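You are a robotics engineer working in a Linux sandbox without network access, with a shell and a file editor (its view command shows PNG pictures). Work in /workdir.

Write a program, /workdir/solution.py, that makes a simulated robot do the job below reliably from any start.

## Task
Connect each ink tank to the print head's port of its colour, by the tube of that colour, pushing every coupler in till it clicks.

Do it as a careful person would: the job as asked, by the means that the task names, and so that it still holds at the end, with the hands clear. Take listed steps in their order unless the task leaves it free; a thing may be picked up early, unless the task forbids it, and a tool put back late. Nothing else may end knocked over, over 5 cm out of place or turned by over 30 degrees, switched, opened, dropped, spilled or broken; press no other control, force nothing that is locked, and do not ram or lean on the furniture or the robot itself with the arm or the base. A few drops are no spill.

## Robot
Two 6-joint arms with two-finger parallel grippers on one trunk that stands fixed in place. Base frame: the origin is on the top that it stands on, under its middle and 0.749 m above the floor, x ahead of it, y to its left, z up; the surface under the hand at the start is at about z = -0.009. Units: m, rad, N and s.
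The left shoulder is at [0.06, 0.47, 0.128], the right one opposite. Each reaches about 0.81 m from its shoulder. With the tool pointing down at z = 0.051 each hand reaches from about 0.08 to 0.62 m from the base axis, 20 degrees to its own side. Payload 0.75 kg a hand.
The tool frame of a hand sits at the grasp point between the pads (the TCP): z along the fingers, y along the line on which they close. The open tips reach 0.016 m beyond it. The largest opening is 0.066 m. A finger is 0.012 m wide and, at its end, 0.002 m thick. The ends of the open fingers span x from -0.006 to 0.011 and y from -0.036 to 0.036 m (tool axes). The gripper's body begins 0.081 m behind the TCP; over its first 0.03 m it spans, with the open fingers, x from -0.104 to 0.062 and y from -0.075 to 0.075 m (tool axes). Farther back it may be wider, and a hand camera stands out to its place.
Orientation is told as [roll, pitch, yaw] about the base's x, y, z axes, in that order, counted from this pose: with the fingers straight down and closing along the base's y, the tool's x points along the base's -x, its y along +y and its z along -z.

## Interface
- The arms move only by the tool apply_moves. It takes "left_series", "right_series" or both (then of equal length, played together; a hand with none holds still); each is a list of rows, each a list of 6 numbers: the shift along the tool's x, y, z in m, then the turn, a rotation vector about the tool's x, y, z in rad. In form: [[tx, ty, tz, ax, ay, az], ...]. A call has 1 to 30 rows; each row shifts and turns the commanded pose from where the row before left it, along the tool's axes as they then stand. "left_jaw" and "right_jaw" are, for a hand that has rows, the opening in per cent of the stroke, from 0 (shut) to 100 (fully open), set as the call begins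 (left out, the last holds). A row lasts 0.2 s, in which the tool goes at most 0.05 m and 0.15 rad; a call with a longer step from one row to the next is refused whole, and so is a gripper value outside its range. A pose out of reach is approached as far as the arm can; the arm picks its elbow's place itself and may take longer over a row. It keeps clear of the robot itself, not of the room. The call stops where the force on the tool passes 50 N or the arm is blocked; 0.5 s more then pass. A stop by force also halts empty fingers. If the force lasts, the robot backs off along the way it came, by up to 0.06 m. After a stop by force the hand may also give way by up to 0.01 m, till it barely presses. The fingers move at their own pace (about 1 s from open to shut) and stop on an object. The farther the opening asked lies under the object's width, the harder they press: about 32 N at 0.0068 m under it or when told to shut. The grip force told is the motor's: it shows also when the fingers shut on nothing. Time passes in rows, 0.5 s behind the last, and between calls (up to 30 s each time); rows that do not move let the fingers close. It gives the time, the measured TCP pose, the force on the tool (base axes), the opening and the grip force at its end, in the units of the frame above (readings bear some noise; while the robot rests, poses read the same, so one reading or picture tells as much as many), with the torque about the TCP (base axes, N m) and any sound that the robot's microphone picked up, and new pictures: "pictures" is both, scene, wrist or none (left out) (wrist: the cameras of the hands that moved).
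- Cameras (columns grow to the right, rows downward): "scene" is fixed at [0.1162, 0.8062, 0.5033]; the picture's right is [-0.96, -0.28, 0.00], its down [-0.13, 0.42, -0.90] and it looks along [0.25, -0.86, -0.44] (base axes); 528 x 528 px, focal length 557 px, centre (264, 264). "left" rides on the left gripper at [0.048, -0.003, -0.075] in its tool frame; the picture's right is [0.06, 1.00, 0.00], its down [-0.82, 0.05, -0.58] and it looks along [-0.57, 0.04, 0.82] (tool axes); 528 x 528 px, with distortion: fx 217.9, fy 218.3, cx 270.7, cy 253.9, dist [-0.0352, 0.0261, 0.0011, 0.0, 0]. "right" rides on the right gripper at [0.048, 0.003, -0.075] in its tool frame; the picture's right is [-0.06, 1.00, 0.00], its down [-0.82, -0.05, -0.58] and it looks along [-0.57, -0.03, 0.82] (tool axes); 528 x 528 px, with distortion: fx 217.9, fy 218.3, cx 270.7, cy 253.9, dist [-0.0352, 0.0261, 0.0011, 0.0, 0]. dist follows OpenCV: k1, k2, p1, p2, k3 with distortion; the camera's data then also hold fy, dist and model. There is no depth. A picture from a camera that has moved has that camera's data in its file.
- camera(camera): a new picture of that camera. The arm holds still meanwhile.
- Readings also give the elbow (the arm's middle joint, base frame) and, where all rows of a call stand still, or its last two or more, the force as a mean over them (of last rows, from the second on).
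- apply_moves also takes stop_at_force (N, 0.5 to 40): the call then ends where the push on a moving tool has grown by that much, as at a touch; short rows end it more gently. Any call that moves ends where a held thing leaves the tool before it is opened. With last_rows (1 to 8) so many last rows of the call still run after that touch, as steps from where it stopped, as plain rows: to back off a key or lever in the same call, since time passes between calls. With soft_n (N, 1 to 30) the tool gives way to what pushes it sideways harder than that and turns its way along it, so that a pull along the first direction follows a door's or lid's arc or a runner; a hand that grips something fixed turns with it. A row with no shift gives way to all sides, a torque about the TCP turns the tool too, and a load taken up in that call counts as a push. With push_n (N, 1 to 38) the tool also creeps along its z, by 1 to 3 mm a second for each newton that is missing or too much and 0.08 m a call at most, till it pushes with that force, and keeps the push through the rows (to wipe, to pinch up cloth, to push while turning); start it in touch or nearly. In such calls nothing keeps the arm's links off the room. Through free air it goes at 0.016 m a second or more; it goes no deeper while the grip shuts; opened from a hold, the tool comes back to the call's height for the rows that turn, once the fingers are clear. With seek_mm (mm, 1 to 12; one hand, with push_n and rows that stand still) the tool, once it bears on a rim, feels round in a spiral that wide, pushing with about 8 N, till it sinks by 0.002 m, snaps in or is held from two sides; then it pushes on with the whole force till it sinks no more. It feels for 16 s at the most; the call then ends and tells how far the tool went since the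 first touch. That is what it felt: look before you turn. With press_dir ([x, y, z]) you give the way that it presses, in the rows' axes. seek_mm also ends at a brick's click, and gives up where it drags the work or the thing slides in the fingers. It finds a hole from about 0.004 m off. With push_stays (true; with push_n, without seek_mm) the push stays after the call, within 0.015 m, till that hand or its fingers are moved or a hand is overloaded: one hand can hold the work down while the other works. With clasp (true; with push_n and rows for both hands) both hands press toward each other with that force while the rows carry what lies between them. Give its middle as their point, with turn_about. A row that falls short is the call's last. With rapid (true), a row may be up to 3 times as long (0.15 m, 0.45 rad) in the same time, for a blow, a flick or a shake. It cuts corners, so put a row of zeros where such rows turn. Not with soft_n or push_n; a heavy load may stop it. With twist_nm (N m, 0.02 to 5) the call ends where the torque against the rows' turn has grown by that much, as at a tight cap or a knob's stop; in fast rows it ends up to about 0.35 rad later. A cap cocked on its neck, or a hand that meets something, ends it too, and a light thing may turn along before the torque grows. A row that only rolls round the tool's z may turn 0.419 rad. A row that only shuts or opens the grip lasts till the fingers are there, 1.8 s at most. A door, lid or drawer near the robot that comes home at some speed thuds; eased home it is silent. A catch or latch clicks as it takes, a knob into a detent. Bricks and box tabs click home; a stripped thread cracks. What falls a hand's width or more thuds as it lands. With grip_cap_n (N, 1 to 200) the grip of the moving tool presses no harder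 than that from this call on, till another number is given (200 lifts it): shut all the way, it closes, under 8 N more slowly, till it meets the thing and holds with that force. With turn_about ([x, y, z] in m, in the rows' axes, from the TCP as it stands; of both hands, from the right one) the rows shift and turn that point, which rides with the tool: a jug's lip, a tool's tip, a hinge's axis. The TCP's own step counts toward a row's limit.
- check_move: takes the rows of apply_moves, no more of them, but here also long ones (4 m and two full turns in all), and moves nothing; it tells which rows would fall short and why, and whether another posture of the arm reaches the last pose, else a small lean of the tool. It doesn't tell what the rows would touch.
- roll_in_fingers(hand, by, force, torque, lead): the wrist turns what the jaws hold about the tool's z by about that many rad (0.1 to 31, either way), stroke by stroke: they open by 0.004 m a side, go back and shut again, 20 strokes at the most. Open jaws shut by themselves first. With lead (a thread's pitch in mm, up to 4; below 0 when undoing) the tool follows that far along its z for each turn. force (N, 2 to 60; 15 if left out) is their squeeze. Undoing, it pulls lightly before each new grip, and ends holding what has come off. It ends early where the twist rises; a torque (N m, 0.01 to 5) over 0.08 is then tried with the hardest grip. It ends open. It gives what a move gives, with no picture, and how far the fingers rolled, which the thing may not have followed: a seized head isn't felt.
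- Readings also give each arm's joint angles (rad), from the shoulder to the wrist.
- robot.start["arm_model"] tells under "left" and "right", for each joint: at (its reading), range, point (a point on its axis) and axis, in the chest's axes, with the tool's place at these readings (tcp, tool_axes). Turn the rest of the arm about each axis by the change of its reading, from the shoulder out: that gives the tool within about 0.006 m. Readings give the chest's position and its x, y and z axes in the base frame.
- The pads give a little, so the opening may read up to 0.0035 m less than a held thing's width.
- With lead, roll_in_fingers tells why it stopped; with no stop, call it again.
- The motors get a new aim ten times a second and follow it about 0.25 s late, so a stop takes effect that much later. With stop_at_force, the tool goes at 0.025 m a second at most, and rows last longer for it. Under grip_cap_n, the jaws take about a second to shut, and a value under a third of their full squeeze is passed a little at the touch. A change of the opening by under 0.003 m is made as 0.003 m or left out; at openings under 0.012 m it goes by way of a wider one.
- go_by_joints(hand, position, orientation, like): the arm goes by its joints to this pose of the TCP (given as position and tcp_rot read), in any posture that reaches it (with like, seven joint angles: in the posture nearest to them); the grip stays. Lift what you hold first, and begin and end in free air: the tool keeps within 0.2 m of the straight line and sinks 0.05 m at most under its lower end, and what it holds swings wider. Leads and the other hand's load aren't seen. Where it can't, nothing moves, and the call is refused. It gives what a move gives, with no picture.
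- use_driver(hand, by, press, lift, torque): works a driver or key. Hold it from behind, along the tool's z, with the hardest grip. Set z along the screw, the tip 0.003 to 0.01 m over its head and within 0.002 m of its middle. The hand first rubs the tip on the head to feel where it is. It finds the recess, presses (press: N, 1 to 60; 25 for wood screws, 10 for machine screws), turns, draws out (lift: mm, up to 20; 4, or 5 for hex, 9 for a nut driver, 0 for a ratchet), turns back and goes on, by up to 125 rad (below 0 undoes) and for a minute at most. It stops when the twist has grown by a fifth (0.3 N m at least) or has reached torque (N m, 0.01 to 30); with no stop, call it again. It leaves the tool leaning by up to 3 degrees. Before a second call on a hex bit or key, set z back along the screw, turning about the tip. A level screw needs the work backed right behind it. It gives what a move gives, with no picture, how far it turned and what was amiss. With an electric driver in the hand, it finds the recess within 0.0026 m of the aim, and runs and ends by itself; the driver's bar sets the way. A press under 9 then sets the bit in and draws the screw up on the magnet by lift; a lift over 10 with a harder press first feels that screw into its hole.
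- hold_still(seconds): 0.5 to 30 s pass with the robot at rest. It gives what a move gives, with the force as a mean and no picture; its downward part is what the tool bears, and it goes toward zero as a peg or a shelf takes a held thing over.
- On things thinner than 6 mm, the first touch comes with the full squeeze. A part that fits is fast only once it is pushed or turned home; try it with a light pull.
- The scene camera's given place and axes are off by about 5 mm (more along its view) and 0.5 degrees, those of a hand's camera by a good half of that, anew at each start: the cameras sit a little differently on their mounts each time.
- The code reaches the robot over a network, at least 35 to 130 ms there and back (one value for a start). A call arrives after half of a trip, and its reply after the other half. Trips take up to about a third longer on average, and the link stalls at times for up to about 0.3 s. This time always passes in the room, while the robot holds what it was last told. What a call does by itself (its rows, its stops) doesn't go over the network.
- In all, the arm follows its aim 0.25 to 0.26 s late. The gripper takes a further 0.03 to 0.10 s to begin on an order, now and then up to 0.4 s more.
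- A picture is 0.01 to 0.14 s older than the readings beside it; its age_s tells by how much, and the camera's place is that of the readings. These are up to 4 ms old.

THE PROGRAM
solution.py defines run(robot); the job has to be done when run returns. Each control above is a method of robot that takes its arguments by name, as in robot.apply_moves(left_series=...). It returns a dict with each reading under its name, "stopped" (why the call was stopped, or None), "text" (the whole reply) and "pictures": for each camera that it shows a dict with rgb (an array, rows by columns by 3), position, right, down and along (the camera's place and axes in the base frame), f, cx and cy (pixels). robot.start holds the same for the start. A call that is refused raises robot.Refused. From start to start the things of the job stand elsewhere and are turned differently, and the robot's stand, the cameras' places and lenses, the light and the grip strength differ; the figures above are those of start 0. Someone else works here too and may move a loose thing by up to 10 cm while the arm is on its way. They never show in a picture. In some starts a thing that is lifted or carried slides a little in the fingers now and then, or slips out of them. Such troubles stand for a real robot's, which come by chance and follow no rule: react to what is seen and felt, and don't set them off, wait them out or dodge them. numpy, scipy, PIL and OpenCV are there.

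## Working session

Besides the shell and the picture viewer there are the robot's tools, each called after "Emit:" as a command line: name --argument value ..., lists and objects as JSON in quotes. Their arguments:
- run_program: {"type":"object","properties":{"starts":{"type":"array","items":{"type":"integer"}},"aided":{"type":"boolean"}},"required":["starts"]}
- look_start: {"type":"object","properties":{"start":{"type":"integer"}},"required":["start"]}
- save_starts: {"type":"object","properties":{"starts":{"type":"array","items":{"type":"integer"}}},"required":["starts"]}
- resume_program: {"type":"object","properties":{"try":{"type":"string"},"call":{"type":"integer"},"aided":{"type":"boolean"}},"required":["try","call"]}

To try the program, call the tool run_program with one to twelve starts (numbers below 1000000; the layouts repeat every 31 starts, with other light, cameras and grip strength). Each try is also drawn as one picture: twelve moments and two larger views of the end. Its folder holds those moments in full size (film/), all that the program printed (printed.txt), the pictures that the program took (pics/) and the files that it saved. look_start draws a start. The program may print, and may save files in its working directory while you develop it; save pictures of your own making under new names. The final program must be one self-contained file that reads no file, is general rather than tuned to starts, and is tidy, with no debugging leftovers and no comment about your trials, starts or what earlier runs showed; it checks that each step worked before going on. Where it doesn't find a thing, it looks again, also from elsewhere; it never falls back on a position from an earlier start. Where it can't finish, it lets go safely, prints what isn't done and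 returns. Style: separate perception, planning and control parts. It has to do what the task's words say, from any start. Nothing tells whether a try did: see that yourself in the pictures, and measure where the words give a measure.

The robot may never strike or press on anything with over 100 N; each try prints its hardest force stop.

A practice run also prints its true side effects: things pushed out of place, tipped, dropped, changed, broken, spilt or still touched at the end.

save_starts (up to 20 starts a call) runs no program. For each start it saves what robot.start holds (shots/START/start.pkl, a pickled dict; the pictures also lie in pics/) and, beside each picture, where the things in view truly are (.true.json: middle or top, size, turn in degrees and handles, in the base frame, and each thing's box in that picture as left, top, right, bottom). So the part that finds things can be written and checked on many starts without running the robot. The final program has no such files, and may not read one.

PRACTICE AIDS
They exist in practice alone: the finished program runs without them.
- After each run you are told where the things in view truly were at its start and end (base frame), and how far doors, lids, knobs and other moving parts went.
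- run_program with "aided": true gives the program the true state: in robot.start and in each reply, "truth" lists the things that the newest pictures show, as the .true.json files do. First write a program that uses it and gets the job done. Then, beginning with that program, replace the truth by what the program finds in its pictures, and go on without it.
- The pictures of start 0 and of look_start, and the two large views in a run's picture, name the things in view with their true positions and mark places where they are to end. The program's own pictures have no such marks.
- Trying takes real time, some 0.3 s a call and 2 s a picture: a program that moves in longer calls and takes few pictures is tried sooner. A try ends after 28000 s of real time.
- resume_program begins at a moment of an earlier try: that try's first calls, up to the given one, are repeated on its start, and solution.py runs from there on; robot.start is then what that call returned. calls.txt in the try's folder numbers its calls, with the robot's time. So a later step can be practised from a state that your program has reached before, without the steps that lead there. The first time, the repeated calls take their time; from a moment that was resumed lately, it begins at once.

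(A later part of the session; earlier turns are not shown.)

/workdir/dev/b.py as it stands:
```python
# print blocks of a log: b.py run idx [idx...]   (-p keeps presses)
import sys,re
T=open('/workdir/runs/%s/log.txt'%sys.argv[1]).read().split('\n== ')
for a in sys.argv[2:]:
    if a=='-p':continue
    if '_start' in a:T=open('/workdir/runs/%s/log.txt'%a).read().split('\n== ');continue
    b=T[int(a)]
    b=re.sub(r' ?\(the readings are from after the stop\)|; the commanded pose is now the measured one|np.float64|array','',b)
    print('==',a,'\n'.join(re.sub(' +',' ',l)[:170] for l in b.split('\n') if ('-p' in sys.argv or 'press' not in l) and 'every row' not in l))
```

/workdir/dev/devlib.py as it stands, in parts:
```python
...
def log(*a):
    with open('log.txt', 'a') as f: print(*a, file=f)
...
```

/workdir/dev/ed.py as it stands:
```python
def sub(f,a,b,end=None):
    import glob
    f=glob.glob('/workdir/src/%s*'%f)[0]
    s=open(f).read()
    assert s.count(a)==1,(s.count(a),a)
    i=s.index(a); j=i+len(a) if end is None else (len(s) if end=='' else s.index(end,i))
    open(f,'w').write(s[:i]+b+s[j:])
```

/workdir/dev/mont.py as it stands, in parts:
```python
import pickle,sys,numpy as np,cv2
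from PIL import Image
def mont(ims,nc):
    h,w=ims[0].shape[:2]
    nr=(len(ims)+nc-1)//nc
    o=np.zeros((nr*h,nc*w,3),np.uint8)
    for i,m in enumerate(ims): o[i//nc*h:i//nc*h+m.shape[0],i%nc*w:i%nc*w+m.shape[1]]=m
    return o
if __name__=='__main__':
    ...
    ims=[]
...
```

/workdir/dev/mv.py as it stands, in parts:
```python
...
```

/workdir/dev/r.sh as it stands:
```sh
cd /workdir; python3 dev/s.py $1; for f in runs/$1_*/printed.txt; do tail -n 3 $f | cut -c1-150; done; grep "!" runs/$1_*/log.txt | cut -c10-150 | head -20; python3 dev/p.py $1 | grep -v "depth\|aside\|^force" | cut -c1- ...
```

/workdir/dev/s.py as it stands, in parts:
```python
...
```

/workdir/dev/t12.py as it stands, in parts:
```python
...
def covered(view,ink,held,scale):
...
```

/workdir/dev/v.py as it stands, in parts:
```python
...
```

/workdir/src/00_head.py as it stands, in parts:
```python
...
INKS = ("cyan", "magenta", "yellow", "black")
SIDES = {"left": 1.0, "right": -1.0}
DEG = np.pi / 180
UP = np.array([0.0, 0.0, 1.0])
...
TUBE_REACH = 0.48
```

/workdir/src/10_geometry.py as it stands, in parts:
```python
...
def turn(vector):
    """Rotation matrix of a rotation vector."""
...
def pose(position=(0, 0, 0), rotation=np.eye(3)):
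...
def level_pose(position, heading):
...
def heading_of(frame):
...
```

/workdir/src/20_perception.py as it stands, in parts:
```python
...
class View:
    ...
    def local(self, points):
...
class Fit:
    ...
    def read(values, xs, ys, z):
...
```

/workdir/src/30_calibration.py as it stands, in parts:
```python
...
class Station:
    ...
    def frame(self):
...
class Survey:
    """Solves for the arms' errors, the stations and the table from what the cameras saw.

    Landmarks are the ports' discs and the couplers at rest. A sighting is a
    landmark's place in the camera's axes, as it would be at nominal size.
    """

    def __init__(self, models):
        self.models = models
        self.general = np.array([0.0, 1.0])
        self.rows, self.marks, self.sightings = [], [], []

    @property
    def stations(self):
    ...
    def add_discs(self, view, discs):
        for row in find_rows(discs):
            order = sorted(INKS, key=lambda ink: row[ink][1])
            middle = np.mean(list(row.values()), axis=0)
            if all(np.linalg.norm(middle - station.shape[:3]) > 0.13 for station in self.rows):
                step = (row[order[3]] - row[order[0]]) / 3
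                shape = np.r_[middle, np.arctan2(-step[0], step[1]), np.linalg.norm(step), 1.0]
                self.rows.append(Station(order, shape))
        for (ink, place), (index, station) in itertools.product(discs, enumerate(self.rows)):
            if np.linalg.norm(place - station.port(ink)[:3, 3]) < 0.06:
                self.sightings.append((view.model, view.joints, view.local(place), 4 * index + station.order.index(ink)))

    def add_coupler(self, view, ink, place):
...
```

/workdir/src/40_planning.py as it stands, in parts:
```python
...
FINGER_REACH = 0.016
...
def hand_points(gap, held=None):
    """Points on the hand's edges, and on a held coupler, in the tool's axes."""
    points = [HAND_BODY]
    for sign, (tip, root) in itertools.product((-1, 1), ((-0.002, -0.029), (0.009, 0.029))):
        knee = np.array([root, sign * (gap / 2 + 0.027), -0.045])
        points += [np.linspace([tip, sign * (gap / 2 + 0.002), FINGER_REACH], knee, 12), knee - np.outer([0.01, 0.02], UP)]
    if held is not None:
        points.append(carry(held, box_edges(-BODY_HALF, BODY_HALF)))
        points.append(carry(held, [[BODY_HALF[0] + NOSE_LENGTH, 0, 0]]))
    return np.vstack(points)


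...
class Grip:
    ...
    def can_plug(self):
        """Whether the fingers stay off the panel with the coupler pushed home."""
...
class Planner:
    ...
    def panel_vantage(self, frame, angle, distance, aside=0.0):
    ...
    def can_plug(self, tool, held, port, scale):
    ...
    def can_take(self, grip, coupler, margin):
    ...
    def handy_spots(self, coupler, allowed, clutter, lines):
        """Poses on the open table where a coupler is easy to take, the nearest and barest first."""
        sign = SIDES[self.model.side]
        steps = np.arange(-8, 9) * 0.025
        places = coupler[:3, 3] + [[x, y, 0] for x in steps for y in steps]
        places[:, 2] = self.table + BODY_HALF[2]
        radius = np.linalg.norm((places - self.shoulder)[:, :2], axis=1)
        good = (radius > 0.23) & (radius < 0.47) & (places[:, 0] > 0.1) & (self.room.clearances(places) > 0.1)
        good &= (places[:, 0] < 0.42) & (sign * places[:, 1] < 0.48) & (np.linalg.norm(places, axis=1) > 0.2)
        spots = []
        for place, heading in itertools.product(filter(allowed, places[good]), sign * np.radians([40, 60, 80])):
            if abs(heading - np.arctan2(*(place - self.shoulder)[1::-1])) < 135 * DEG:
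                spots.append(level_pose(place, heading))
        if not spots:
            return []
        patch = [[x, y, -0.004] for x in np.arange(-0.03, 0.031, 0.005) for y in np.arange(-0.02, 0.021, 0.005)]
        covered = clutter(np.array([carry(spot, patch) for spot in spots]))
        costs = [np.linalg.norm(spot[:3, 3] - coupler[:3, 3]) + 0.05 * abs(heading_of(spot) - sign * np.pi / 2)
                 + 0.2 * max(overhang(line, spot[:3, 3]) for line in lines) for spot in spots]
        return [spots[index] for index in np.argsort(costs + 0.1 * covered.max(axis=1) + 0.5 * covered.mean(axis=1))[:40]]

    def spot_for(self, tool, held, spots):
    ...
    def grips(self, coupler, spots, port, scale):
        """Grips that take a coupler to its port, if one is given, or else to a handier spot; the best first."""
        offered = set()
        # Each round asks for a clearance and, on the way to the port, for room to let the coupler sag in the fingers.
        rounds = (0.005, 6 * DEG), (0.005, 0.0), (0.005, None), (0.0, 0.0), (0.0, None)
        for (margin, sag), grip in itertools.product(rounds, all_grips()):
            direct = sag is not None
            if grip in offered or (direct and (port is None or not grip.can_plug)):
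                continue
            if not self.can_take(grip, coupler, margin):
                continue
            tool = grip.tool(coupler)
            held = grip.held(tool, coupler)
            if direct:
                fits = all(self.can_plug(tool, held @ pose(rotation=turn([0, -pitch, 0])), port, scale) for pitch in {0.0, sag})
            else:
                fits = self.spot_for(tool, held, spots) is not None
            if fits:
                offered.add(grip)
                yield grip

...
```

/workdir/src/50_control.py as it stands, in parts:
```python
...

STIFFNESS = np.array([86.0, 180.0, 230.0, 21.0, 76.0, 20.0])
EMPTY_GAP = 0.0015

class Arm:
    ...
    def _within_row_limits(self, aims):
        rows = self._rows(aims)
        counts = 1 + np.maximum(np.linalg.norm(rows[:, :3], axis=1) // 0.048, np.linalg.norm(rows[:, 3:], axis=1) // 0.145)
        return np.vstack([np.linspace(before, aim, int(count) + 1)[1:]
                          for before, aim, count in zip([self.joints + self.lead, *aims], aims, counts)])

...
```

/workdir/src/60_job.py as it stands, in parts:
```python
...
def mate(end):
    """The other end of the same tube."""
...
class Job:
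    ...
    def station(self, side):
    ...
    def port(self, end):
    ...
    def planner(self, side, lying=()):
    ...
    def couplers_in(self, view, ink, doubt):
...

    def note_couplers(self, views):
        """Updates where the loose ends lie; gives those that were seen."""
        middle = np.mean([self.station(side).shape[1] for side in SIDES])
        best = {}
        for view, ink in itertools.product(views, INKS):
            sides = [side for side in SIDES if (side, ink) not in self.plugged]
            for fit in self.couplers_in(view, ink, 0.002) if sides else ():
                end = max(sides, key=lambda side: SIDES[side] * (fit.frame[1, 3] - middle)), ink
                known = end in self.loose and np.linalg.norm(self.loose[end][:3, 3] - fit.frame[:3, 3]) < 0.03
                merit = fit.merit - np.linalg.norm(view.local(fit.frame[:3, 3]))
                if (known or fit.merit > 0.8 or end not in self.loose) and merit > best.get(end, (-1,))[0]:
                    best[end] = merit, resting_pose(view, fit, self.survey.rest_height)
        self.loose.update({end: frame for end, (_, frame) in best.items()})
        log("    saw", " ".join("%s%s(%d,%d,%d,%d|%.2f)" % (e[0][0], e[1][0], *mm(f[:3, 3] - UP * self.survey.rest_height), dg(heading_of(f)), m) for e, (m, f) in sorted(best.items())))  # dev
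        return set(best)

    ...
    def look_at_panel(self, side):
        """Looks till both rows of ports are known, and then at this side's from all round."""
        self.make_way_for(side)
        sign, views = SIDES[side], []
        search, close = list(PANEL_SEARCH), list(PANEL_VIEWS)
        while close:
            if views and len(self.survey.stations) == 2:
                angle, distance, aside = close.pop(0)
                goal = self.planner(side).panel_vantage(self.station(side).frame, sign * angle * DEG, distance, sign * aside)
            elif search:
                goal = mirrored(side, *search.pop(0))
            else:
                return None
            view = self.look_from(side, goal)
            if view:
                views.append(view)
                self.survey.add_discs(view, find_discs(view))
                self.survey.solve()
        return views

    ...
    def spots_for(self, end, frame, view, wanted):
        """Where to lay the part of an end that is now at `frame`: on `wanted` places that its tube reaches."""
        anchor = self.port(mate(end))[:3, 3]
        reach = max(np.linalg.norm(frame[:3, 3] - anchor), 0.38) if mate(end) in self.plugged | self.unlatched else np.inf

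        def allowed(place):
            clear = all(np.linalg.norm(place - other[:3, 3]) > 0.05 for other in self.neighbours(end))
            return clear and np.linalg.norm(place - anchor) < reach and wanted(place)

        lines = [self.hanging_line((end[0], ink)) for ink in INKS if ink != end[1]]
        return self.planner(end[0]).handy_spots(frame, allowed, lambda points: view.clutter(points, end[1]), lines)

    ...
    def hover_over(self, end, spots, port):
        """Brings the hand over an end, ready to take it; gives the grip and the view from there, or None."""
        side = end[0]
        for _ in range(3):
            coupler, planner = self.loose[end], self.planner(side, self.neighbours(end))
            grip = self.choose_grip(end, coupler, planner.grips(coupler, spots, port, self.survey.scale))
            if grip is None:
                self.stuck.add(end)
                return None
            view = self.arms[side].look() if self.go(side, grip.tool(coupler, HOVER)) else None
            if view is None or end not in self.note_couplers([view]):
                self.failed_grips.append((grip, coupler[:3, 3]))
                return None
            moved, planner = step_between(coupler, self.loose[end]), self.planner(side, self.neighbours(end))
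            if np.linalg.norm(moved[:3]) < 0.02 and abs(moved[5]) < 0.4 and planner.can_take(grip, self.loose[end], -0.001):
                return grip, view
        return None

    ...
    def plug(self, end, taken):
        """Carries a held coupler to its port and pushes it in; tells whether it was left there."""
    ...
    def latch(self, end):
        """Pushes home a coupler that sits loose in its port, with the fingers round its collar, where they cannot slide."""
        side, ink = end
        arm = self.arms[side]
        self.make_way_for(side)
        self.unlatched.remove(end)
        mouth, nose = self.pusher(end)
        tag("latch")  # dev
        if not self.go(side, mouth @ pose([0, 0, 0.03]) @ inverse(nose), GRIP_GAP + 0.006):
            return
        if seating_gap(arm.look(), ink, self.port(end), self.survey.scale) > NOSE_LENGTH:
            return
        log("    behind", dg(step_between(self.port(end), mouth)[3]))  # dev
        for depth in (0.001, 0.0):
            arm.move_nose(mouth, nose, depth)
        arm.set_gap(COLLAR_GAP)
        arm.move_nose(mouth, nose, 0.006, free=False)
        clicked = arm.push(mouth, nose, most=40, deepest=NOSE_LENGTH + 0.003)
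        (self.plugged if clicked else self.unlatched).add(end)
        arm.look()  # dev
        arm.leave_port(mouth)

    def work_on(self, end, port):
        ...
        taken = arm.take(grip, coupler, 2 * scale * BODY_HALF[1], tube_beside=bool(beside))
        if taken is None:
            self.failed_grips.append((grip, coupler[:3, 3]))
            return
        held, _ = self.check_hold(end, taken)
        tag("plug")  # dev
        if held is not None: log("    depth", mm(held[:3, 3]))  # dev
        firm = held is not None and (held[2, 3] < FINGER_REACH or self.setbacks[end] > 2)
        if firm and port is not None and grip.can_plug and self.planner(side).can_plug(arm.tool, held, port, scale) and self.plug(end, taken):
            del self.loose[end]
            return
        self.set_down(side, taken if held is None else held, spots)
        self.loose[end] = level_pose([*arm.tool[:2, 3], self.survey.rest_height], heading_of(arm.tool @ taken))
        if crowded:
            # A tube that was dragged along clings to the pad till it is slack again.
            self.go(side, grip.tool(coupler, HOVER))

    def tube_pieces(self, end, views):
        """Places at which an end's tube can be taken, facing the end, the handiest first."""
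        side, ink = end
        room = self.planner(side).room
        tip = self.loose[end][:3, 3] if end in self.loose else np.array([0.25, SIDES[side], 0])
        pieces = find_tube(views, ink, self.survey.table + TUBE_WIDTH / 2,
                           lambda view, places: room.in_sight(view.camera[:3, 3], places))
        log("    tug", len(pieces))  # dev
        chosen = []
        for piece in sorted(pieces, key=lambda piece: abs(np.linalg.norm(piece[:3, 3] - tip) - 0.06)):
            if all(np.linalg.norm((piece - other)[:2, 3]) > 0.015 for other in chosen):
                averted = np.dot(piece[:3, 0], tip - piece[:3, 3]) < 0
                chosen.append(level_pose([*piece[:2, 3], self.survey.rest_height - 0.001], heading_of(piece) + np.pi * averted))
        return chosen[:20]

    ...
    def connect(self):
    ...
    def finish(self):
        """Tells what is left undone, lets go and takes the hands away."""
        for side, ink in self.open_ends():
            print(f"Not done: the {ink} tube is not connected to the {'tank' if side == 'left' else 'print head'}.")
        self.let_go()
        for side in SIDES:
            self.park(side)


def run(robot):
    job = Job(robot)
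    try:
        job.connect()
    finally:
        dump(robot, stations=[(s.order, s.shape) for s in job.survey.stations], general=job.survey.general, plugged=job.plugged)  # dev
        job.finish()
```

```bash
cd /workdir && cat > /tmp/e.py <<'EOF'
exec(open('/workdir/dev/ed.py').read())
sub('30','''                self.sightings.append((view.model, view.joints, view.local(place), 4 * index + station.order.index(ink)))
''','''                landmark = 4 * index + station.order.index(ink)
                self.sightings.append((view.model, view.joints, view.local(place), landmark))
''')
sub('30','''        self.rows, self.marks, self.sightings = [], [], []
''','''        self.rows, self.marks, self.sightings = [], [], []
        self._columns = None
''')
sub('30','''    Landmarks are the ports' discs and the couplers at rest. A sighting is a
    landmark's place in the camera's axes, as it would be at nominal size.
''','''    Landmarks are the ports' discs, counted up from 0, and the couplers at rest,
    counted down from -1. A sighting is a landmark's place in the camera's axes,
    as it would be at nominal size.
''')
sub('40','''        points += [np.linspace([tip, sign * (gap / 2 + 0.002), FINGER_REACH], knee, 12), knee - np.outer([0.01, 0.02], UP)]
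''','''        points.append(np.linspace([tip, sign * (gap / 2 + 0.002), FINGER_REACH], knee, 12))
        points.append(knee - np.outer([0.01, 0.02], UP))
''')
sub('40','''        return [spots[index] for index in np.argsort(costs + 0.1 * covered.max(axis=1) + 0.5 * covered.mean(axis=1))[:40]]
''','''        ranking = np.argsort(costs + 0.1 * covered.max(axis=1) + 0.5 * covered.mean(axis=1))
        return [spots[index] for index in ranking[:40]]
''')
sub('40','''                fits = all(self.can_plug(tool, held @ pose(rotation=turn([0, -pitch, 0])), port, scale) for pitch in {0.0, sag})
''','''                holds = [held @ pose(rotation=turn([0, -pitch, 0])) for pitch in {0.0, sag}]
                fits = all(self.can_plug(tool, hold, port, scale) for hold in holds)
''')
sub('50','''        counts = 1 + np.maximum(np.linalg.norm(rows[:, :3], axis=1) // 0.048, np.linalg.norm(rows[:, 3:], axis=1) // 0.145)
''','''        counts = 1 + (np.linalg.norm(rows.reshape(-1, 2, 3), axis=2) // ROW_LIMITS).max(axis=1)
''')
sub('50','''STIFFNESS = np.array([86.0, 180.0, 230.0, 21.0, 76.0, 20.0])
''','''STIFFNESS = np.array([86.0, 180.0, 230.0, 21.0, 76.0, 20.0])  # of the joints, in N m a rad
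ROW_LIMITS = (0.048, 0.145)  # shift and turn
''')
sub('60','''                goal = self.planner(side).panel_vantage(self.station(side).frame, sign * angle * DEG, distance, sign * aside)
''','''                panel = self.station(side).frame
                goal = self.planner(side).panel_vantage(panel, sign * angle * DEG, distance, sign * aside)
''')
sub('60','''        reach = max(np.linalg.norm(frame[:3, 3] - anchor), 0.38) if mate(end) in self.plugged | self.unlatched else np.inf
''','''        tethered = mate(end) in self.plugged | self.unlatched
        reach = max(np.linalg.norm(frame[:3, 3] - anchor), 0.38) if tethered else np.inf
''')
sub('60','''            if np.linalg.norm(moved[:3]) < 0.02 and abs(moved[5]) < 0.4 and planner.can_take(grip, self.loose[end], -0.001):
''','''            in_place = np.linalg.norm(moved[:3]) < 0.02 and abs(moved[5]) < 0.4
            if in_place and planner.can_take(grip, self.loose[end], -0.001):
''')
sub('60','''"""Pushes home a coupler that sits loose in its port, with the fingers round its collar, where they cannot slide."""''',
'''"""Pushes home a coupler that sits loose in its port, with the fingers behind it, where they cannot slide."""''')
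sub('60','''        if firm and port is not None and grip.can_plug and self.planner(side).can_plug(arm.tool, held, port, scale) and self.plug(end, taken):
''','''        direct = firm and port is not None and grip.can_plug
        if direct and self.planner(side).can_plug(arm.tool, held, port, scale) and self.plug(end, taken):
''')
sub('60','''                chosen.append(level_pose([*piece[:2, 3], self.survey.rest_height - 0.001], heading_of(piece) + np.pi * averted))
''','''                place = [*piece[:2, 3], self.survey.rest_height - 0.001]
                chosen.append(level_pose(place, heading_of(piece) + np.pi * averted))
''')
sub('60','''    def note_couplers(self, views):''','''    def parting_line(self, ink, fits):
        """The y that tells a tube's left end from its right one."""
        frames = [frame for (_, own), frame in self.loose.items() if own == ink]
        across = [frame[1, 3] for frame in frames + [fit.frame for fit in fits if fit.merit > 0.8]]
        if not across or np.ptp(across) < TUBE_REACH / 2:
            across = [station.shape[1] for station in self.survey.stations]
        return (min(across) + max(across)) / 2

    def note_couplers(self, views):
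        """Updates where the loose ends lie; gives those that were seen."""
        best = {}
        for ink in INKS:
            sides = [side for side in SIDES if (side, ink) not in self.plugged]
            seen = [(view, fit) for view in views if sides for fit in self.couplers_in(view, ink, 0.002)]
            middle = self.parting_line(ink, [fit for _, fit in seen])
            for view, fit in seen:
''',end='                end = max(sides')
sub('60','''            print(f"Not done: the {ink} tube is not connected to the {'tank' if side == 'left' else 'print head'}.")
''','''            print(f"Not done: the {side} end of the {ink} tube is not clicked into its port.")
''')
sub('60','''        job.connect()
    finally:
''','''        job.connect()
    except robot.Refused as refusal:
        print(f"The robot refused a call: {refusal}")
    finally:
''')
EOF
python3 /tmp/e.py && python3 dev/build.py && python3 - <<'EOF'
import glob,re,numpy as np
n=[];G=[]
for d in sorted(glob.glob('/workdir/runs/019_*')+glob.glob('/workdir/runs/02[013]_*')):
    T=open(d+'/log.txt').read().rstrip().split('\n');S=[]
    while T[-1].startswith('    seat'):S.append(T.pop())
    n.append(len(S));G+=[(float(m[2].split()[0]),float(m[3]),m[1]) for m in (re.search(r'seat (\w+) \[(.*?)\] \[.*?\] (\S+)',s) for s in S)]
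print(n);print(sorted(G)[:8],sorted(G)[-3:]);print(sorted(G,key=lambda g:g[1])[:12])
EOF
```

```text
1918 lines
[8, 8, 8, 8, 8, 8, 8, 8, 8, 8, 8, 8, 8, 8, 8, 8, 8, 8, 8, 8, 8, 8, 8, 8, 9, 8, 8, 8, 8, 8]
[(-4.1, 0.61, 'magenta'), (-3.1, 0.64, 'yellow'), (-3.0, 0.8, 'cyan'), (-2.9, 0.61, 'cyan'), (-2.7, 0.76, 'yellow'), (-2.3, 0.95, 'cyan'), (-2.2, 0.78, 'yellow'), (-2.1, 0.98, 'magenta')] [(2.4, 0.56, 'black'), (2.4, 0.9, 'magenta'), (3.1, 0.71, 'magenta')]
[(-1.1, 0.49, 'black'), (-0.0, 0.49, 'black'), (0.9, 0.49, 'black'), (-0.3, 0.5, 'black'), (0.3, 0.51, 'magenta'), (1.2, 0.51, 'black'), (0.1, 0.51, 'black'), (-0.6, 0.51, 'black'), (-1.2, 0.51, 'black'), (1.9, 0.51, 'black'), (-0.4, 0.52, 'black'), (-0.3, 0.52, 'black')]
```

Emit:
run_program --starts '[129,130,131,132,133,136,137,139]'

```text
start 129: the program ran to its end; ended at 587 s after 292 calls; force stops 0; side effects: none; picture: runs/024_start129/film.png
truly, at the start (base frame, m): magenta ink tube middle [0.071, -0.02, -0.004]; magenta coupler middle [0.088, 0.241, 0.0], turned 77.0 degrees; magenta coupler middle [0.11, -0.27, 0.0], turned -148.0 degrees; black ink tube middle [0.168, 0.094, -0.004]; black coupler middle [0.24, 0.345, 0.0], turned 75.0 degrees; black coupler middle [0.16, -0.157, 0.0], turned -129.0 degrees; cyan ink tube middle [0.277, 0.196, -0.003]; cyan coupler middle [0.323, 0.444, 0.0], turned -136.0 degrees; cyan coupler middle [0.186, -0.048, 0.0], turned -16.0 degrees; yellow ink tube middle [0.253, 0.02, -0.003]; yellow coupler middle [0.271, 0.277, 0.0], turned -83.0 degrees; yellow coupler middle [0.201, -0.236, 0.0], turned -94.0 degrees
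truly, at the end (base frame, m): magenta ink tube middle [0.247, 0.079, 0.026]; magenta coupler middle [0.334, 0.276, 0.039], turned 126.0 degrees; magenta coupler middle [0.345, -0.111, 0.039], turned 90.0 degrees; black ink tube middle [0.216, 0.059, 0.015]; black coupler middle [0.337, 0.175, 0.039], turned 48.0 degrees; black coupler middle [0.343, -0.07, 0.039], turned 29.0 degrees; cyan ink tube middle [0.236, 0.147, 0.016]; cyan coupler middle [0.332, 0.327, 0.038], turned 47.0 degrees; cyan coupler middle [0.342, -0.028, 0.039], turned 150.0 degrees; yellow ink tube middle [0.211, 0.105, 0.011]; yellow coupler middle [0.335, 0.225, 0.038], turned 47.0 degrees; yellow coupler middle [0.341, 0.013, 0.039], turned 118.0 degrees; leaf print fabric bolt middle [0.599, -0.41, 0.017], turned -1.0 degrees; table sign middle [0.581, 0.63, 0.041], turned -74.0 degrees

start 130: the program ran to its end; ended at 547 s after 275 calls; force stops 0; side effects: none; picture: runs/024_start130/film.png
truly, at the start (base frame, m): magenta ink tube middle [0.117, 0.015, 0.0]; magenta coupler middle [0.218, 0.254, 0.005], turned 65.0 degrees; magenta coupler middle [0.083, -0.232, 0.005], turned 127.0 degrees; black ink tube middle [0.304, 0.19, 0.0]; black coupler middle [0.313, 0.451, 0.005], turned 95.0 degrees; black coupler middle [0.221, -0.056, 0.005], turned 49.0 degrees; cyan ink tube middle [0.333, -0.004, 0.002]; cyan coupler middle [0.25, 0.244, 0.005], turned -82.0 degrees; cyan coupler middle [0.409, -0.253, 0.005], turned 155.0 degrees; yellow ink tube middle [0.347, 0.057, 0.003]; yellow coupler middle [0.387, 0.316, 0.005], turned 91.0 degrees; yellow coupler middle [0.327, -0.199, 0.005], turned -61.0 degrees
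truly, at the end (base frame, m): magenta ink tube middle [0.354, 0.075, 0.03]; magenta coupler middle [0.443, 0.275, 0.046], turned 164.0 degrees; magenta coupler middle [0.453, -0.117, 0.046], turned 43.0 degrees; black ink tube middle [0.34, 0.073, 0.024]; black coupler middle [0.446, 0.168, 0.046], turned 52.0 degrees; black coupler middle [0.452, -0.074, 0.046], turned 26.0 degrees; cyan ink tube middle [0.347, 0.143, 0.022]; cyan coupler middle [0.441, 0.329, 0.046], turned 140.0 degrees; cyan coupler middle [0.451, -0.03, 0.046], turned 58.0 degrees; yellow ink tube middle [0.322, 0.098, 0.018]; yellow coupler middle [0.445, 0.221, 0.046], turned 31.0 degrees; yellow coupler middle [0.45, 0.014, 0.046], turned -90.0 degrees

start 131: the program ran to its end; ended at 526 s after 276 calls; force stops 0; side effects: none; picture: runs/024_start131/film.png
truly, at the start (base frame, m): magenta ink tube middle [0.216, 0.201, -0.004]; magenta coupler middle [0.302, 0.451, 0.001], turned -150.0 degrees; magenta coupler middle [0.137, -0.05, 0.001], turned 25.0 degrees; black ink tube middle [0.216, 0.082, -0.003]; black coupler middle [0.222, 0.346, 0.001], turned -86.0 degrees; black coupler middle [0.205, -0.182, 0.001], turned 92.0 degrees; cyan ink tube middle [0.266, 0.008, -0.003]; cyan coupler middle [0.407, 0.223, 0.003], turned 138.0 degrees; cyan coupler middle [0.215, -0.242, 0.001], turned 22.0 degrees; yellow ink tube middle [0.345, 0.023, -0.004]; yellow coupler middle [0.393, 0.28, 0.001], turned 87.0 degrees; yellow coupler middle [0.341, -0.23, 0.001], turned 126.0 degrees; leaf print fabric bolt middle [0.598, -0.426, 0.018], turned -9.0 degrees
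truly, at the end (base frame, m): magenta ink tube middle [0.308, 0.104, 0.029]; magenta coupler middle [0.419, 0.289, 0.042], turned 159.0 degrees; black ink tube middle [0.27, 0.069, 0.015]; black coupler middle [0.408, 0.183, 0.041], turned 81.0 degrees; black coupler middle [0.384, -0.058, 0.041], turned 145.0 degrees; cyan ink tube middle [0.308, 0.164, 0.016]; cyan coupler middle [0.424, 0.342, 0.041], turned 80.0 degrees; cyan coupler middle [0.389, -0.014, 0.041], turned 175.0 degrees; yellow ink tube middle [0.282, 0.122, 0.014]; yellow coupler middle [0.414, 0.236, 0.041], turned 67.0 degrees; yellow coupler middle [0.393, 0.029, 0.041], turned -102.0 degrees; leaf print fabric bolt middle [0.598, -0.426, 0.018], turned -9.0 degrees

start 132: the program ran to its end; ended at 582 s after 307 calls; force stops 0; side effects: none; picture: runs/024_start132/film.png
truly, at the start (base frame, m): magenta ink tube middle [0.076, -0.035, 0.0]; magenta coupler middle [0.085, 0.228, 0.005], turned 69.0 degrees; magenta coupler middle [0.067, -0.299, 0.005], turned 92.0 degrees; black ink tube middle [0.195, 0.124, 0.002]; black coupler middle [0.196, 0.387, 0.005], turned 119.0 degrees; black coupler middle [0.225, -0.135, 0.005], turned -76.0 degrees; cyan ink tube middle [0.194, -0.119, 0.0]; cyan coupler middle [0.119, 0.125, 0.005], turned 113.0 degrees; cyan coupler middle [0.18, -0.377, 0.005], turned 61.0 degrees; yellow ink tube middle [0.314, -0.098, 0.0]; yellow coupler middle [0.31, 0.157, 0.005], turned 63.0 degrees; yellow coupler middle [0.385, -0.343, 0.005], turned 57.0 degrees
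truly, at the end (base frame, m): magenta ink tube middle [0.266, -0.008, 0.031]; magenta coupler middle [0.353, 0.19, 0.045], turned 137.0 degrees; magenta coupler middle [0.363, -0.2, 0.044], turned 133.0 degrees; black ink tube middle [0.242, -0.009, 0.019]; black coupler middle [0.356, 0.086, 0.044], turned 74.0 degrees; black coupler middle [0.361, -0.157, 0.044], turned 134.0 degrees; cyan ink tube middle [0.255, 0.048, 0.021]; cyan coupler middle [0.351, 0.242, 0.044], turned -88.0 degrees; cyan coupler middle [0.361, -0.114, 0.044], turned 161.0 degrees; yellow ink tube middle [0.232, 0.048, 0.018]; yellow coupler middle [0.353, 0.138, 0.044], turned 50.0 degrees; yellow coupler middle [0.36, -0.072, 0.044], turned 135.0 degrees; leaf print fabric bolt middle [0.619, -0.497, 0.023], turned -1.0 degrees; table sign middle [0.601, 0.543, 0.046], turned -74.0 degrees

start 133: the program ran to its end; ended at 556 s after 282 calls; force stops 0; side effects: none; picture: runs/024_start133/film.png
truly, at the start (base frame, m): magenta ink tube middle [0.356, 0.06, 0.002]; magenta coupler middle [0.295, 0.317, 0.006], turned -16.0 degrees; magenta coupler middle [0.418, -0.192, 0.006], turned -97.0 degrees; black ink tube middle [0.39, -0.143, 0.001]; black coupler middle [0.436, 0.1, 0.006], turned -15.0 degrees; black coupler middle [0.4, -0.391, 0.006], turned -156.0 degrees; cyan ink tube middle [0.306, -0.088, 0.001]; cyan coupler middle [0.314, 0.17, 0.006], turned -65.0 degrees; cyan coupler middle [0.272, -0.35, 0.006], turned 42.0 degrees; yellow ink tube middle [0.367, -0.009, 0.002]; yellow coupler middle [0.431, 0.247, 0.006], turned -80.0 degrees; yellow coupler middle [0.325, -0.27, 0.006], turned 93.0 degrees
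truly, at the end (base frame, m): magenta ink tube middle [0.357, -0.021, 0.026]; magenta coupler middle [0.452, 0.174, 0.046], turned -10.0 degrees; magenta coupler middle [0.44, -0.217, 0.047], turned -21.0 degrees; black ink tube middle [0.321, -0.063, 0.018]; black coupler middle [0.449, 0.068, 0.046], turned 47.0 degrees; black coupler middle [0.442, -0.174, 0.046], turned 104.0 degrees; cyan ink tube middle [0.344, 0.051, 0.026]; cyan coupler middle [0.454, 0.228, 0.046], turned 31.0 degrees; cyan coupler middle [0.444, -0.13, 0.046], turned 164.0 degrees; yellow ink tube middle [0.334, 0.047, 0.023]; yellow coupler middle [0.451, 0.121, 0.046], turned 76.0 degrees; yellow coupler middle [0.445, -0.087, 0.046], turned 124.0 degrees; leaf print fabric bolt middle [0.682, -0.527, 0.022], turned -5.0 degrees

start 136: the program ran to its end; ended at 530 s after 292 calls; force stops 0; side effects: none; picture: runs/024_start136/film.png
truly, at the start (base frame, m): magenta ink tube middle [0.257, -0.015, -0.004]; magenta coupler middle [0.162, 0.23, 0.0], turned -62.0 degrees; magenta coupler middle [0.336, -0.267, 0.0], turned 93.0 degrees; black ink tube middle [0.223, 0.142, -0.005]; black coupler middle [0.195, 0.404, 0.0], turned 105.0 degrees; black coupler middle [0.263, -0.118, 0.0], turned 118.0 degrees; cyan ink tube middle [0.284, 0.088, -0.005]; cyan coupler middle [0.252, 0.348, 0.0], turned 32.0 degrees; cyan coupler middle [0.35, -0.168, 0.0], turned 97.0 degrees; yellow ink tube middle [0.261, 0.007, -0.003]; yellow coupler middle [0.265, 0.268, 0.0], turned -104.0 degrees; yellow coupler middle [0.307, -0.253, 0.0], turned 105.0 degrees
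truly, at the end (base frame, m): magenta ink tube middle [0.308, 0.067, 0.022]; magenta coupler middle [0.373, 0.274, 0.041], turned -102.0 degrees; magenta coupler middle [0.42, -0.117, 0.041], turned 98.0 degrees; black ink tube middle [0.274, 0.028, 0.017]; black coupler middle [0.386, 0.166, 0.041], turned 89.0 degrees; black coupler middle [0.414, -0.073, 0.041], turned 70.0 degrees; cyan ink tube middle [0.289, 0.135, 0.013]; cyan coupler middle [0.367, 0.327, 0.041], turned 80.0 degrees; cyan coupler middle [0.409, -0.029, 0.041], turned 138.0 degrees; yellow ink tube middle [0.263, 0.095, 0.014]; yellow coupler middle [0.379, 0.22, 0.041], turned 42.0 degrees; yellow coupler middle [0.404, 0.015, 0.041], turned -109.0 degrees; table sign middle [0.591, 0.647, 0.041], turned -69.0 degrees

start 137: the program ran to its end; ended at 823 s after 431 calls; force stops 2, the hardest at 50 N; side effects: none; picture: runs/024_start137/film.png
truly, at the start (base frame, m): magenta ink tube middle [0.267, 0.198, 0.004]; magenta coupler middle [0.264, 0.462, 0.007], turned 81.0 degrees; magenta coupler middle [0.26, -0.066, 0.007], turned 72.0 degrees; black ink tube middle [0.115, -0.063, 0.003]; black coupler middle [0.226, 0.164, 0.007], turned 37.0 degrees; black coupler middle [0.155, -0.29, 0.007], turned -100.0 degrees; cyan ink tube middle [0.261, -0.065, 0.006]; cyan coupler middle [0.312, 0.19, 0.007], turned 160.0 degrees; cyan coupler middle [0.195, -0.316, 0.007], turned -25.0 degrees; yellow ink tube middle [0.352, 0.036, 0.003]; yellow coupler middle [0.393, 0.29, 0.007], turned 107.0 degrees; yellow coupler middle [0.332, -0.217, 0.007], turned 156.0 degrees
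truly, at the end (base frame, m): magenta ink tube middle [0.311, 0.052, 0.02]; magenta coupler middle [0.391, 0.251, 0.047], turned -98.0 degrees; magenta coupler middle [0.404, -0.139, 0.047], turned 164.0 degrees; black ink tube middle [0.272, 0.021, 0.022]; black coupler middle [0.395, 0.147, 0.047], turned 96.0 degrees; black coupler middle [0.402, -0.097, 0.047], turned 70.0 degrees; cyan ink tube middle [0.308, 0.103, 0.03]; cyan coupler middle [0.39, 0.303, 0.047], turned -4.0 degrees; cyan coupler middle [0.401, -0.054, 0.047], turned -156.0 degrees; yellow ink tube middle [0.272, 0.099, 0.02]; yellow coupler middle [0.393, 0.199, 0.047], turned -21.0 degrees; yellow coupler middle [0.4, -0.011, 0.047], turned 143.0 degrees; leaf print fabric bolt middle [0.661, -0.435, 0.072], turned 45.0 degrees; table sign middle [0.638, 0.605, 0.048], turned -74.0 degrees

start 139: the program ran to its end; ended at 550 s after 277 calls; force stops 0; side effects: none; picture: runs/024_start139/film.png
truly, at the start (base frame, m): magenta ink tube middle [0.084, -0.028, 0.001]; magenta coupler middle [0.119, 0.209, 0.005], turned -72.0 degrees; magenta coupler middle [0.083, -0.272, 0.005], turned 123.0 degrees; black ink tube middle [0.3, -0.011, 0.001]; black coupler middle [0.347, 0.243, 0.005], turned 150.0 degrees; black coupler middle [0.235, -0.265, 0.005], turned 96.0 degrees; cyan ink tube middle [0.168, 0.103, 0.001]; cyan coupler middle [0.239, 0.351, 0.005], turned -65.0 degrees; cyan coupler middle [0.178, -0.152, 0.005], turned 126.0 degrees; yellow ink tube middle [0.302, 0.13, 0.002]; yellow coupler middle [0.32, 0.393, 0.005], turned 61.0 degrees; yellow coupler middle [0.323, -0.133, 0.005], turned -68.0 degrees
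truly, at the end (base frame, m): magenta ink tube middle [0.27, 0.078, 0.031]; magenta coupler middle [0.375, 0.272, 0.047], turned -146.0 degrees; magenta coupler middle [0.354, -0.12, 0.046], turned 134.0 degrees; black ink tube middle [0.251, 0.075, 0.023]; black coupler middle [0.369, 0.164, 0.046], turned 29.0 degrees; black coupler middle [0.357, -0.077, 0.046], turned 160.0 degrees; cyan ink tube middle [0.264, 0.148, 0.026]; cyan coupler middle [0.378, 0.325, 0.046], turned 21.0 degrees; cyan coupler middle [0.359, -0.032, 0.046], turned 164.0 degrees; yellow ink tube middle [0.246, 0.143, 0.02]; yellow coupler middle [0.373, 0.218, 0.046], turned 34.0 degrees; yellow coupler middle [0.361, 0.011, 0.046], turned 113.0 degrees; leaf print fabric bolt middle [0.587, -0.435, 0.021], turned -6.0 degrees; table sign middle [0.654, 0.603, 0.049], turned -79.0 degrees
```

```bash
cd /workdir; bash dev/r.sh 024
```

```text
129 rc:D rc ly:c ry lc lb rb rm lm
130 ly ry rc lc lb rb rm lm
131 ry rc lc:c ly:D ly rb lb lm rm
132 ry ly lb rb rc:c lc:T2 lc:e!S rm lm
133 lb:D ly ry lb lm rm:ec rb rc lc
136 rc ly:c lc ry rm lm lb:D lb rb
137 ry rc rm:x2 ly:T2! ly:D lm:Tec! lm:ecD lc:F lc:HU ly:e lm lc rb:x2 lb
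139 ry lb ly rb rc lc rm lm:x2
start132/log.txt:   ! 423.6 left take ['stopped in row 2 (left hand): the held thing left the tool; the commanded pose is now the measured on
start137/log.txt:   ! 281.6 right plug ['stopped in row 7 (right hand): the force on the tool passed its limit at 50 N (the readings are from
start137/log.txt:   ! 413.0 left take ['stopped in row 2 (left hand): the force on the tool passed its limit at 50 N (the readings are from a
64 3
touch ok [[-1.4 -0.1 0.3 0.7 1.4]
 [-1. -0.2 -0. 0.4 1.5]
 [-1.2 -0.6 -0.1 0.1 0.7]]
touch miss [-0.5 0.6 -0.7] [-1.3 0.3 -2.6] [-1.4 -0.7 -0.7]
```

View /workdir/runs/024_start137/film.png

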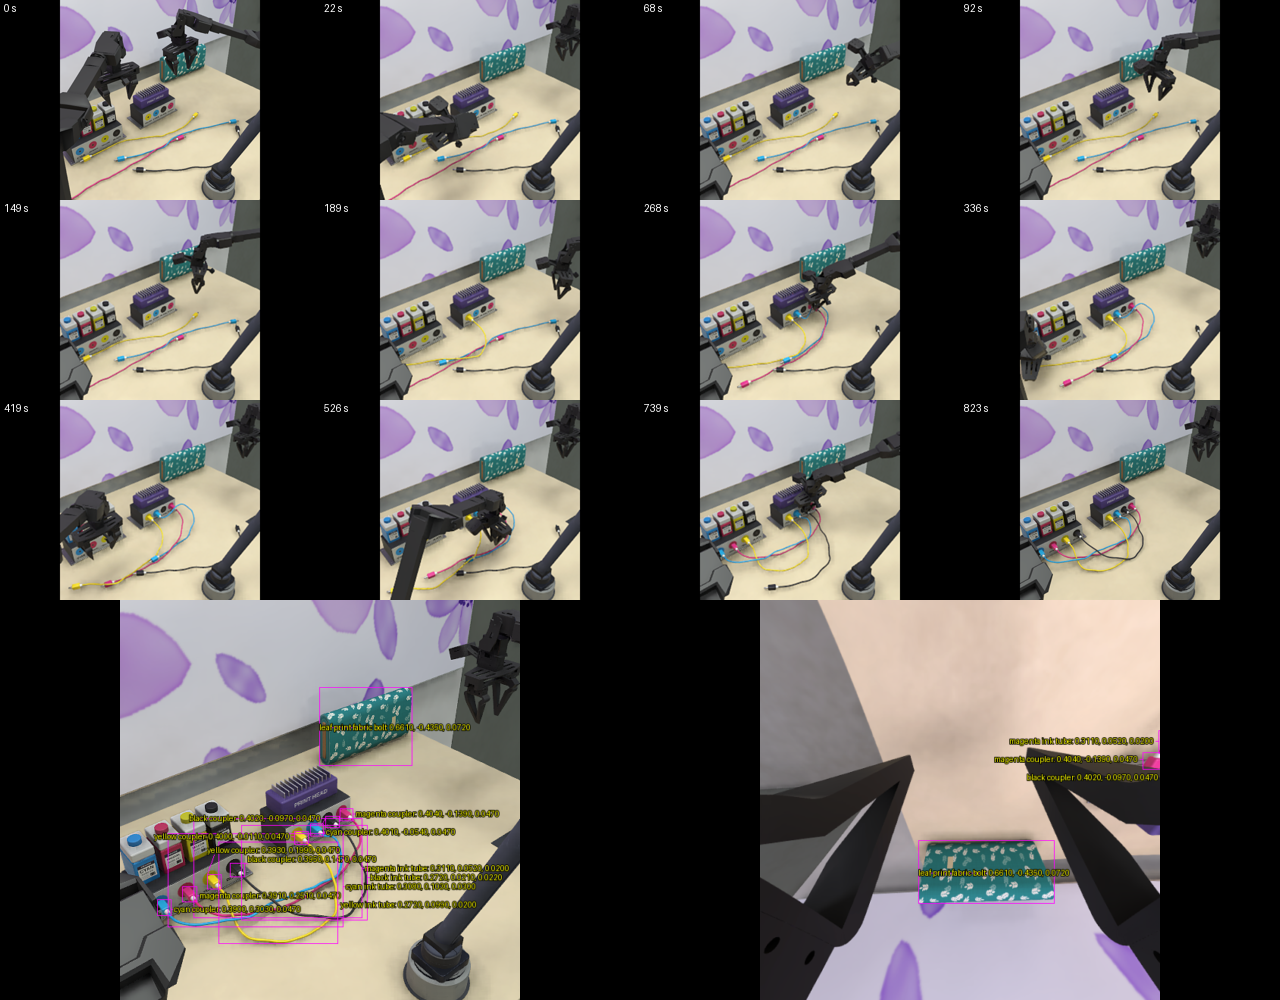

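```bash
cd /workdir && python3 dev/b.py 024_start137 3 4 5 6 7 8 9 -p | cut -c1-170; python3 dev/b.py 024_start132 6 7 | cut -c1-170; tail -8 runs/024_start131/log.txt | tr -s ' '
```

```text
== 3 ('right', 'magenta') t 225 views 13 21
 saw lc(276,209,0,74|0.63) rm(254,-65,0,-92|1.17)
 grip 20.0 0.0 False clear 45.1
 saw rm(255,-66,0,-92|1.26)
 down [-0.6 0.1 -3.1] [-0.1 0.3 -0. ] [1. 2.3 2.2]
 down [ 0.3 -0.1 0.4] [-0.1 0.1 -0. ] [-0.2 -0.4 2. ]
 gap -0.5 30.0
 held [ 0.5 0.6 -0.5] [ 0.2 -2.6 0.1] 0.97 0.40 0.0
 depth [ 2.1 0.6 10.7]
 held [0.8 0.8 1.1] [ 0.3 -9. 0.4] 0.93 0.44 0.0
 disc [-0. 0.2 -0.2] [ 0. -0. -0.] 14 1.00 0.15 [0. 0. 0.]
 near [-6.2 1.1 0.2]
 touch [-0.5 0.6 -0.7]
 press 7 [-0.4 0.4 -0.8] [-0.1 0.2 -0. ] [23. 5. -1.] 2
 press 0.0 [-1.1 1.3 -2.2] [-0.1 -0. 0.1] [-1. -2. 1.] 2
 held [ 0. 0.7 -0.2] [ 0.3 -1.7 0.1] 1.00 0.30 0.0
 disc [-0.1 0. -0.1] [ 0. 0. -0.] 30 1.00 0.20 [-1.1 0. 0.8]
 near [-7.7 0.8 0.7]
 touch [ 0.9 -0.1 -0.5]
 press 7 [ 6.7 -0.2 -0.4] [-0.6 -0.3 0.6] [14. -1. 3.] 2
 press 9 [ 8.4 -0.4 -0.5] [-0.7 -0.4 0.9] [26. 6. 0.] 2
 press 11 [10.5 -0.3 -0.7] [-0.8 -0.5 1. ] [26. 2. 1.] 2
 press 13 [12.2 -0.5 -0.7] [-1. -0.5 1.2] [36. 4. -0.] 3
 press 0.0 [12.3 0.1 -0.7] [-0.2 -0.1 0.4] [ 0. -2. -5.] 3
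== 4 ('left', 'yellow') t 280 views 13 26
 ! 281.6 right plug ['stopped in row 7 (right hand): the force on the tool passed its limit at 50 N']
 saw ly(394,345,0,53|1.11)
 grip -24.0 -33.0 False clear 7.1
 saw ly(394,345,0,53|1.19)
 down [ 0.4 -0.2 -2.1] [ 0.1 -0.4 0.1] [-6.4 0.5 1.6]
 down [-0.4 -0.7 -1.5] [ 0.3 0. -0.2] [-10.8 4. 9.9]
 gap 4.2 26.8
 down [-0.9 1. 4.1] [-0.7 -0.2 0.7] [ 8.9 -1.2 -1.8]
 down [1.8 1.4 0.3] [-0.3 -0. 0.6] [-5.9 -1. 1.9]
 gap -1.0 30.6
== 5 ('left', 'yellow') t 318 views 16 26
 saw ly(395,346,0,54|1.08)
 grip 20.0 -26.0 False clear 1.5
 saw ly(395,346,0,55|1.16)
 down [-0.5 -0.2 0.3] [-0.1 -0.2 -0.2] [-8.7 2.5 7. ]
 down [-0.6 -0.8 -0.5] [ 0.2 -0.3 -0.4] [-12.2 5.6 11.5]
 gap 3.7 30.2
 held [ 0.5 0.7 -2.3] [ 0.9 -1.4 1.2] 0.95 0.46 10.7
 depth [ 4.7 0.7 17.2]
 set down (([295.2, 321.1, 8.7]), (80.0))
== 6 ('left', 'magenta') t 345 views 19 26
 saw ly(314,355,0,58|1.02)
 saw ly(314,355,0,58|0.99)
 saw lb(215,166,0,56|1.03) lc(234,82,0,87|0.79) lm(245,277,0,75|0.66) ly(314,355,0,53|1.10)
 saw lb(215,165,0,56|1.05) lc(234,85,0,95|0.58) lm(245,276,0,74|0.76) ly(314,355,0,54|0.41)
 grip 20.0 0.0 False clear 89.4
 saw lm(245,277,0,77|0.96)
 crowded
 down [ -3.4 -1. -13.6] [0.6 0.3 0.2] [-8.9 2.6 44.1]
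 ! 413.0 left take ['stopped in row 2 (left hand): the force on the tool passed its limit at 50 N']
 eased [ -3.7 -0.7 -13.7] [0.5 0.1 0.3] [-1.5 1. 2.4]
== 7 ('left', 'magenta') t 415 views 30 26
 saw lb(212,167,0,58|1.01) lc(233,88,0,-88|0.42) lm(241,278,0,77|0.75) ly(299,369,0,59|0.92)
 grip 14.0 0.0 False clear 90.4
 saw lm(240,277,0,77|1.21)
 crowded
 down [-0. 0.1 -2.4] [-0.4 -0.3 -0.1] [-2.2 -0.5 17.5]
 eased [-0.3 -0.8 -3.6] [-0.3 -0.5 -0.4] [-1.1 1.9 -2.3]
 gap -0.5 30.5
 held [ 0.3 0.2 -1.3] [-0.5 -3. 0.8] 0.98 0.41 0.0
 depth [ 0.6 0.2 16.1]
 set down (([266.2, 253. , 8.7]), (80.0))
== 8 ('left', 'cyan') t 446 views 33 26
 saw lb(211,168,0,55|0.42)
 saw lb(211,168,0,58|0.59) lm(266,253,0,79|1.09)
 saw lb(211,167,0,57|0.79) lm(265,250,0,79|1.13) ly(286,378,0,66|1.12)
== 9 ('left', 'cyan') t 484 views 42 26
 saw lb(211,167,0,60|0.78) lm(267,252,0,77|1.10) ly(286,378,0,66|1.13)
 tug 4
 grip 0.0 0.0 False clear 75.3
 piece [226. -2. 7.3] 90.0 [np.True_, np.True_, np.False_, np.False_]
== 6 ('left', 'cyan') t 354 views 22 25
 saw lc(97,188,0,148|1.03)
 grip 20.0 33.0 False clear 95.1
 saw lc(94,188,0,147|1.10)
 down [-1.9 -1. -1. ] [ 0.1 -0.4 0. ] [1.2 4.7 8.2]
 down [-0.7 1.3 -2.2] [-0.1 -0.2 0.2] [-1.1 10.5 10.3]
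 gap 5.8 20.3
 down [ 3.4 -1.7 1.8] [0.5 0.2 0.1] [ 2.4 -4.4 -3.1]
 down [ 0.8 0.2 -1. ] [ 0.3 0.4 -0. ] [1.4 0.2 5.2]
 gap -10.4 21.9
== 7 ('left', 'cyan') t 401 views 24 25
 saw lc(95,192,0,146|1.07) lm(84,227,0,80|1.17)
 grip 14.0 33.0 False clear 86.4
 saw lc(91,192,0,146|1.11)
 down [ 1.2 1.4 -0.5] [-0.2 -0.1 -0.2] [-0.9 6.3 5. ]
 down [ 0.8 1.6 -1.6] [-0.2 0.2 0.3] [ 3.2 6.7 15.9]
 ! 423.6 left take ['stopped in row 2 (left hand): the held thing left the tool']
 eased [-0.1 1.2 -1.7] [0.1 0.1 0.8] [-1.4 -0.3 0.6]
 gap -0.4 22.3
 held [-2.9 0.2 5.9] [-0.4 -6.7 0.2] 0.97 0.35 0.0
 depth [ 2.2 0.2 10.8]
 held [-3.1 -0. 6. ] [-0.3 -5.4 0.7] 1.00 0.31 0.0
 disc [-0. -0.1 0.1] [0. 0. 0.] 15 1.00 0.10 [0. 0. 0.]
 near [-6. -0.3 -0.5]
 touch [-0. -1. -0.9]
 seat magenta [ 1.4 -0.4 0. ] [ 5.6 -1. 2. ] 0.84 0.41 49
 seat yellow [-0.8 0. 0. ] [3.7 0.3 2. ] 0.62 0.36 36
 seat cyan [-1.1 1. 0.4] [ 4. -1. 1.] 0.95 0.52 56
 seat black [ 0.6 -0.7 -0.3] [ 0.8 -0.1 -4. ] 0.55 0.25 33
 seat magenta [-0.6 0.2 -0. ] [ 3. -0.9 1.9] 0.95 0.41 56
 seat black [-1. 0.1 0. ] [-7.2 1.2 -0.4] 0.51 0.24 30
 seat yellow [-1. 0.2 0. ] [6.3 1. 0.1] 0.57 0.41 33
 seat cyan [-1.3 -0.7 0. ] [0.9 0.1 0.8] 0.90 0.35 53
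```

```bash
cd /workdir && python3 dev/mv.py 024_start137 274 292 r | cut -c1-200; python3 dev/mv.py 024_start137 398 416 l | cut -c1-200; python3 dev/v.py 024_start137 3 420 r26 l30 l32 f6 f7 l33
```

```text
274.6 m r  plug [ 397 -145   60] [0.87, 0.35, 1.71, -0.29, 0.87, 1.07] gap 14.0 [-36.   -5.1   0.1] ['heard: snap']
276.5 m r  plug [ 397 -145   60] [0.87, 0.35, 1.7, -0.27, 0.87, 1.07] gap 14.0 [-0.4  1.9  5.5] []
277.5 m r  plug [ 396 -144   60] [0.87, 0.35, 1.7, -0.26, 0.87, 1.07] gap 23.0 [1.  4.8 0.7] []
279.5 m r  plug [ 387 -143   83] [0.88, 0.31, 1.68, -0.24, 0.95, 1.05] gap 24.5 [-1.7  2.9 -6.8] []
281.6 m r  plug [ 360 -161  110] [0.85, 0.21, 1.71, -0.09, 1.05, 0.83] gap 19.0 [-1.8  5.  -3.2] ['stopped in row 7 (right hand): the force on the tool passed its limit at 50 N (the readings are from 
286.8 m r  plug [ 301 -476  243] [-0.03, -0.4, 1.92, 0.04, 1.58, 0.06] gap 20.0 [6.  0.3 2.8] []
400.6 m l  hover [245 276 105] [0.94, -0.09, 2.13, -0.2, 1.3, 1.64] gap 24.3 [0.1 0.6 1.6] []
403.6 m l  hover [244 277  61] [0.99, 0.02, 2.19, -0.29, 1.2, 2.46] gap 24.3 [ 0.8 -1.2  3.6] []
403.6 v l 30 hover [244 277  61] [0.99, 0.02, 2.19, -0.29, 1.2, 2.46] gap 24.3  []
405.0 m l  take [244 277  61] [0.99, 0.02, 2.19, -0.29, 1.2, 2.46] gap 0.0 [-0.4  0.   3. ] []
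406.4 m l  take [244 275  36] [0.99, 0.09, 2.2, -0.29, 1.14, 2.53] gap 0.0 [ 0.5 -1.1  3.7] []
407.6 m l  take [244 275  36] [0.99, 0.1, 2.2, -0.29, 1.14, 2.53] gap 24.0 [-0.6 -1.1  2.5] []
408.6 m l  take [245 276  36] [0.98, 0.09, 2.2, -0.28, 1.13, 2.53] gap 24.0 [ 3.9 -6.7 -1.7] []
409.6 m l  take [247 275  38] [0.98, 0.09, 2.2, -0.29, 1.14, 2.53] gap 24.0 [ 0.6  1.3 -4.9] []
410.6 m l  take [244 276  37] [0.99, 0.09, 2.2, -0.29, 1.14, 2.53] gap 24.0 [ 4.4 -5.7 -2.3] []
412.0 m l  take [246 274  33] [0.99, 0.1, 2.21, -0.29, 1.11, 2.53] gap 25.7 [-8.9  2.6 44.1] []
413.0 m l  take [246 274  34] [0.99, 0.1, 2.2, -0.29, 1.12, 2.53] gap 24.0 [-1.5  1.   2.4] ['stopped in row 2 (left hand): the force on the tool passed its limit at 50 N (the readings are from after 
414.6 m l  take [245 274  71] [0.99, 0.02, 2.15, -0.28, 1.25, 2.49] gap 24.0 [-0.4  1.3 -5.5] []
```

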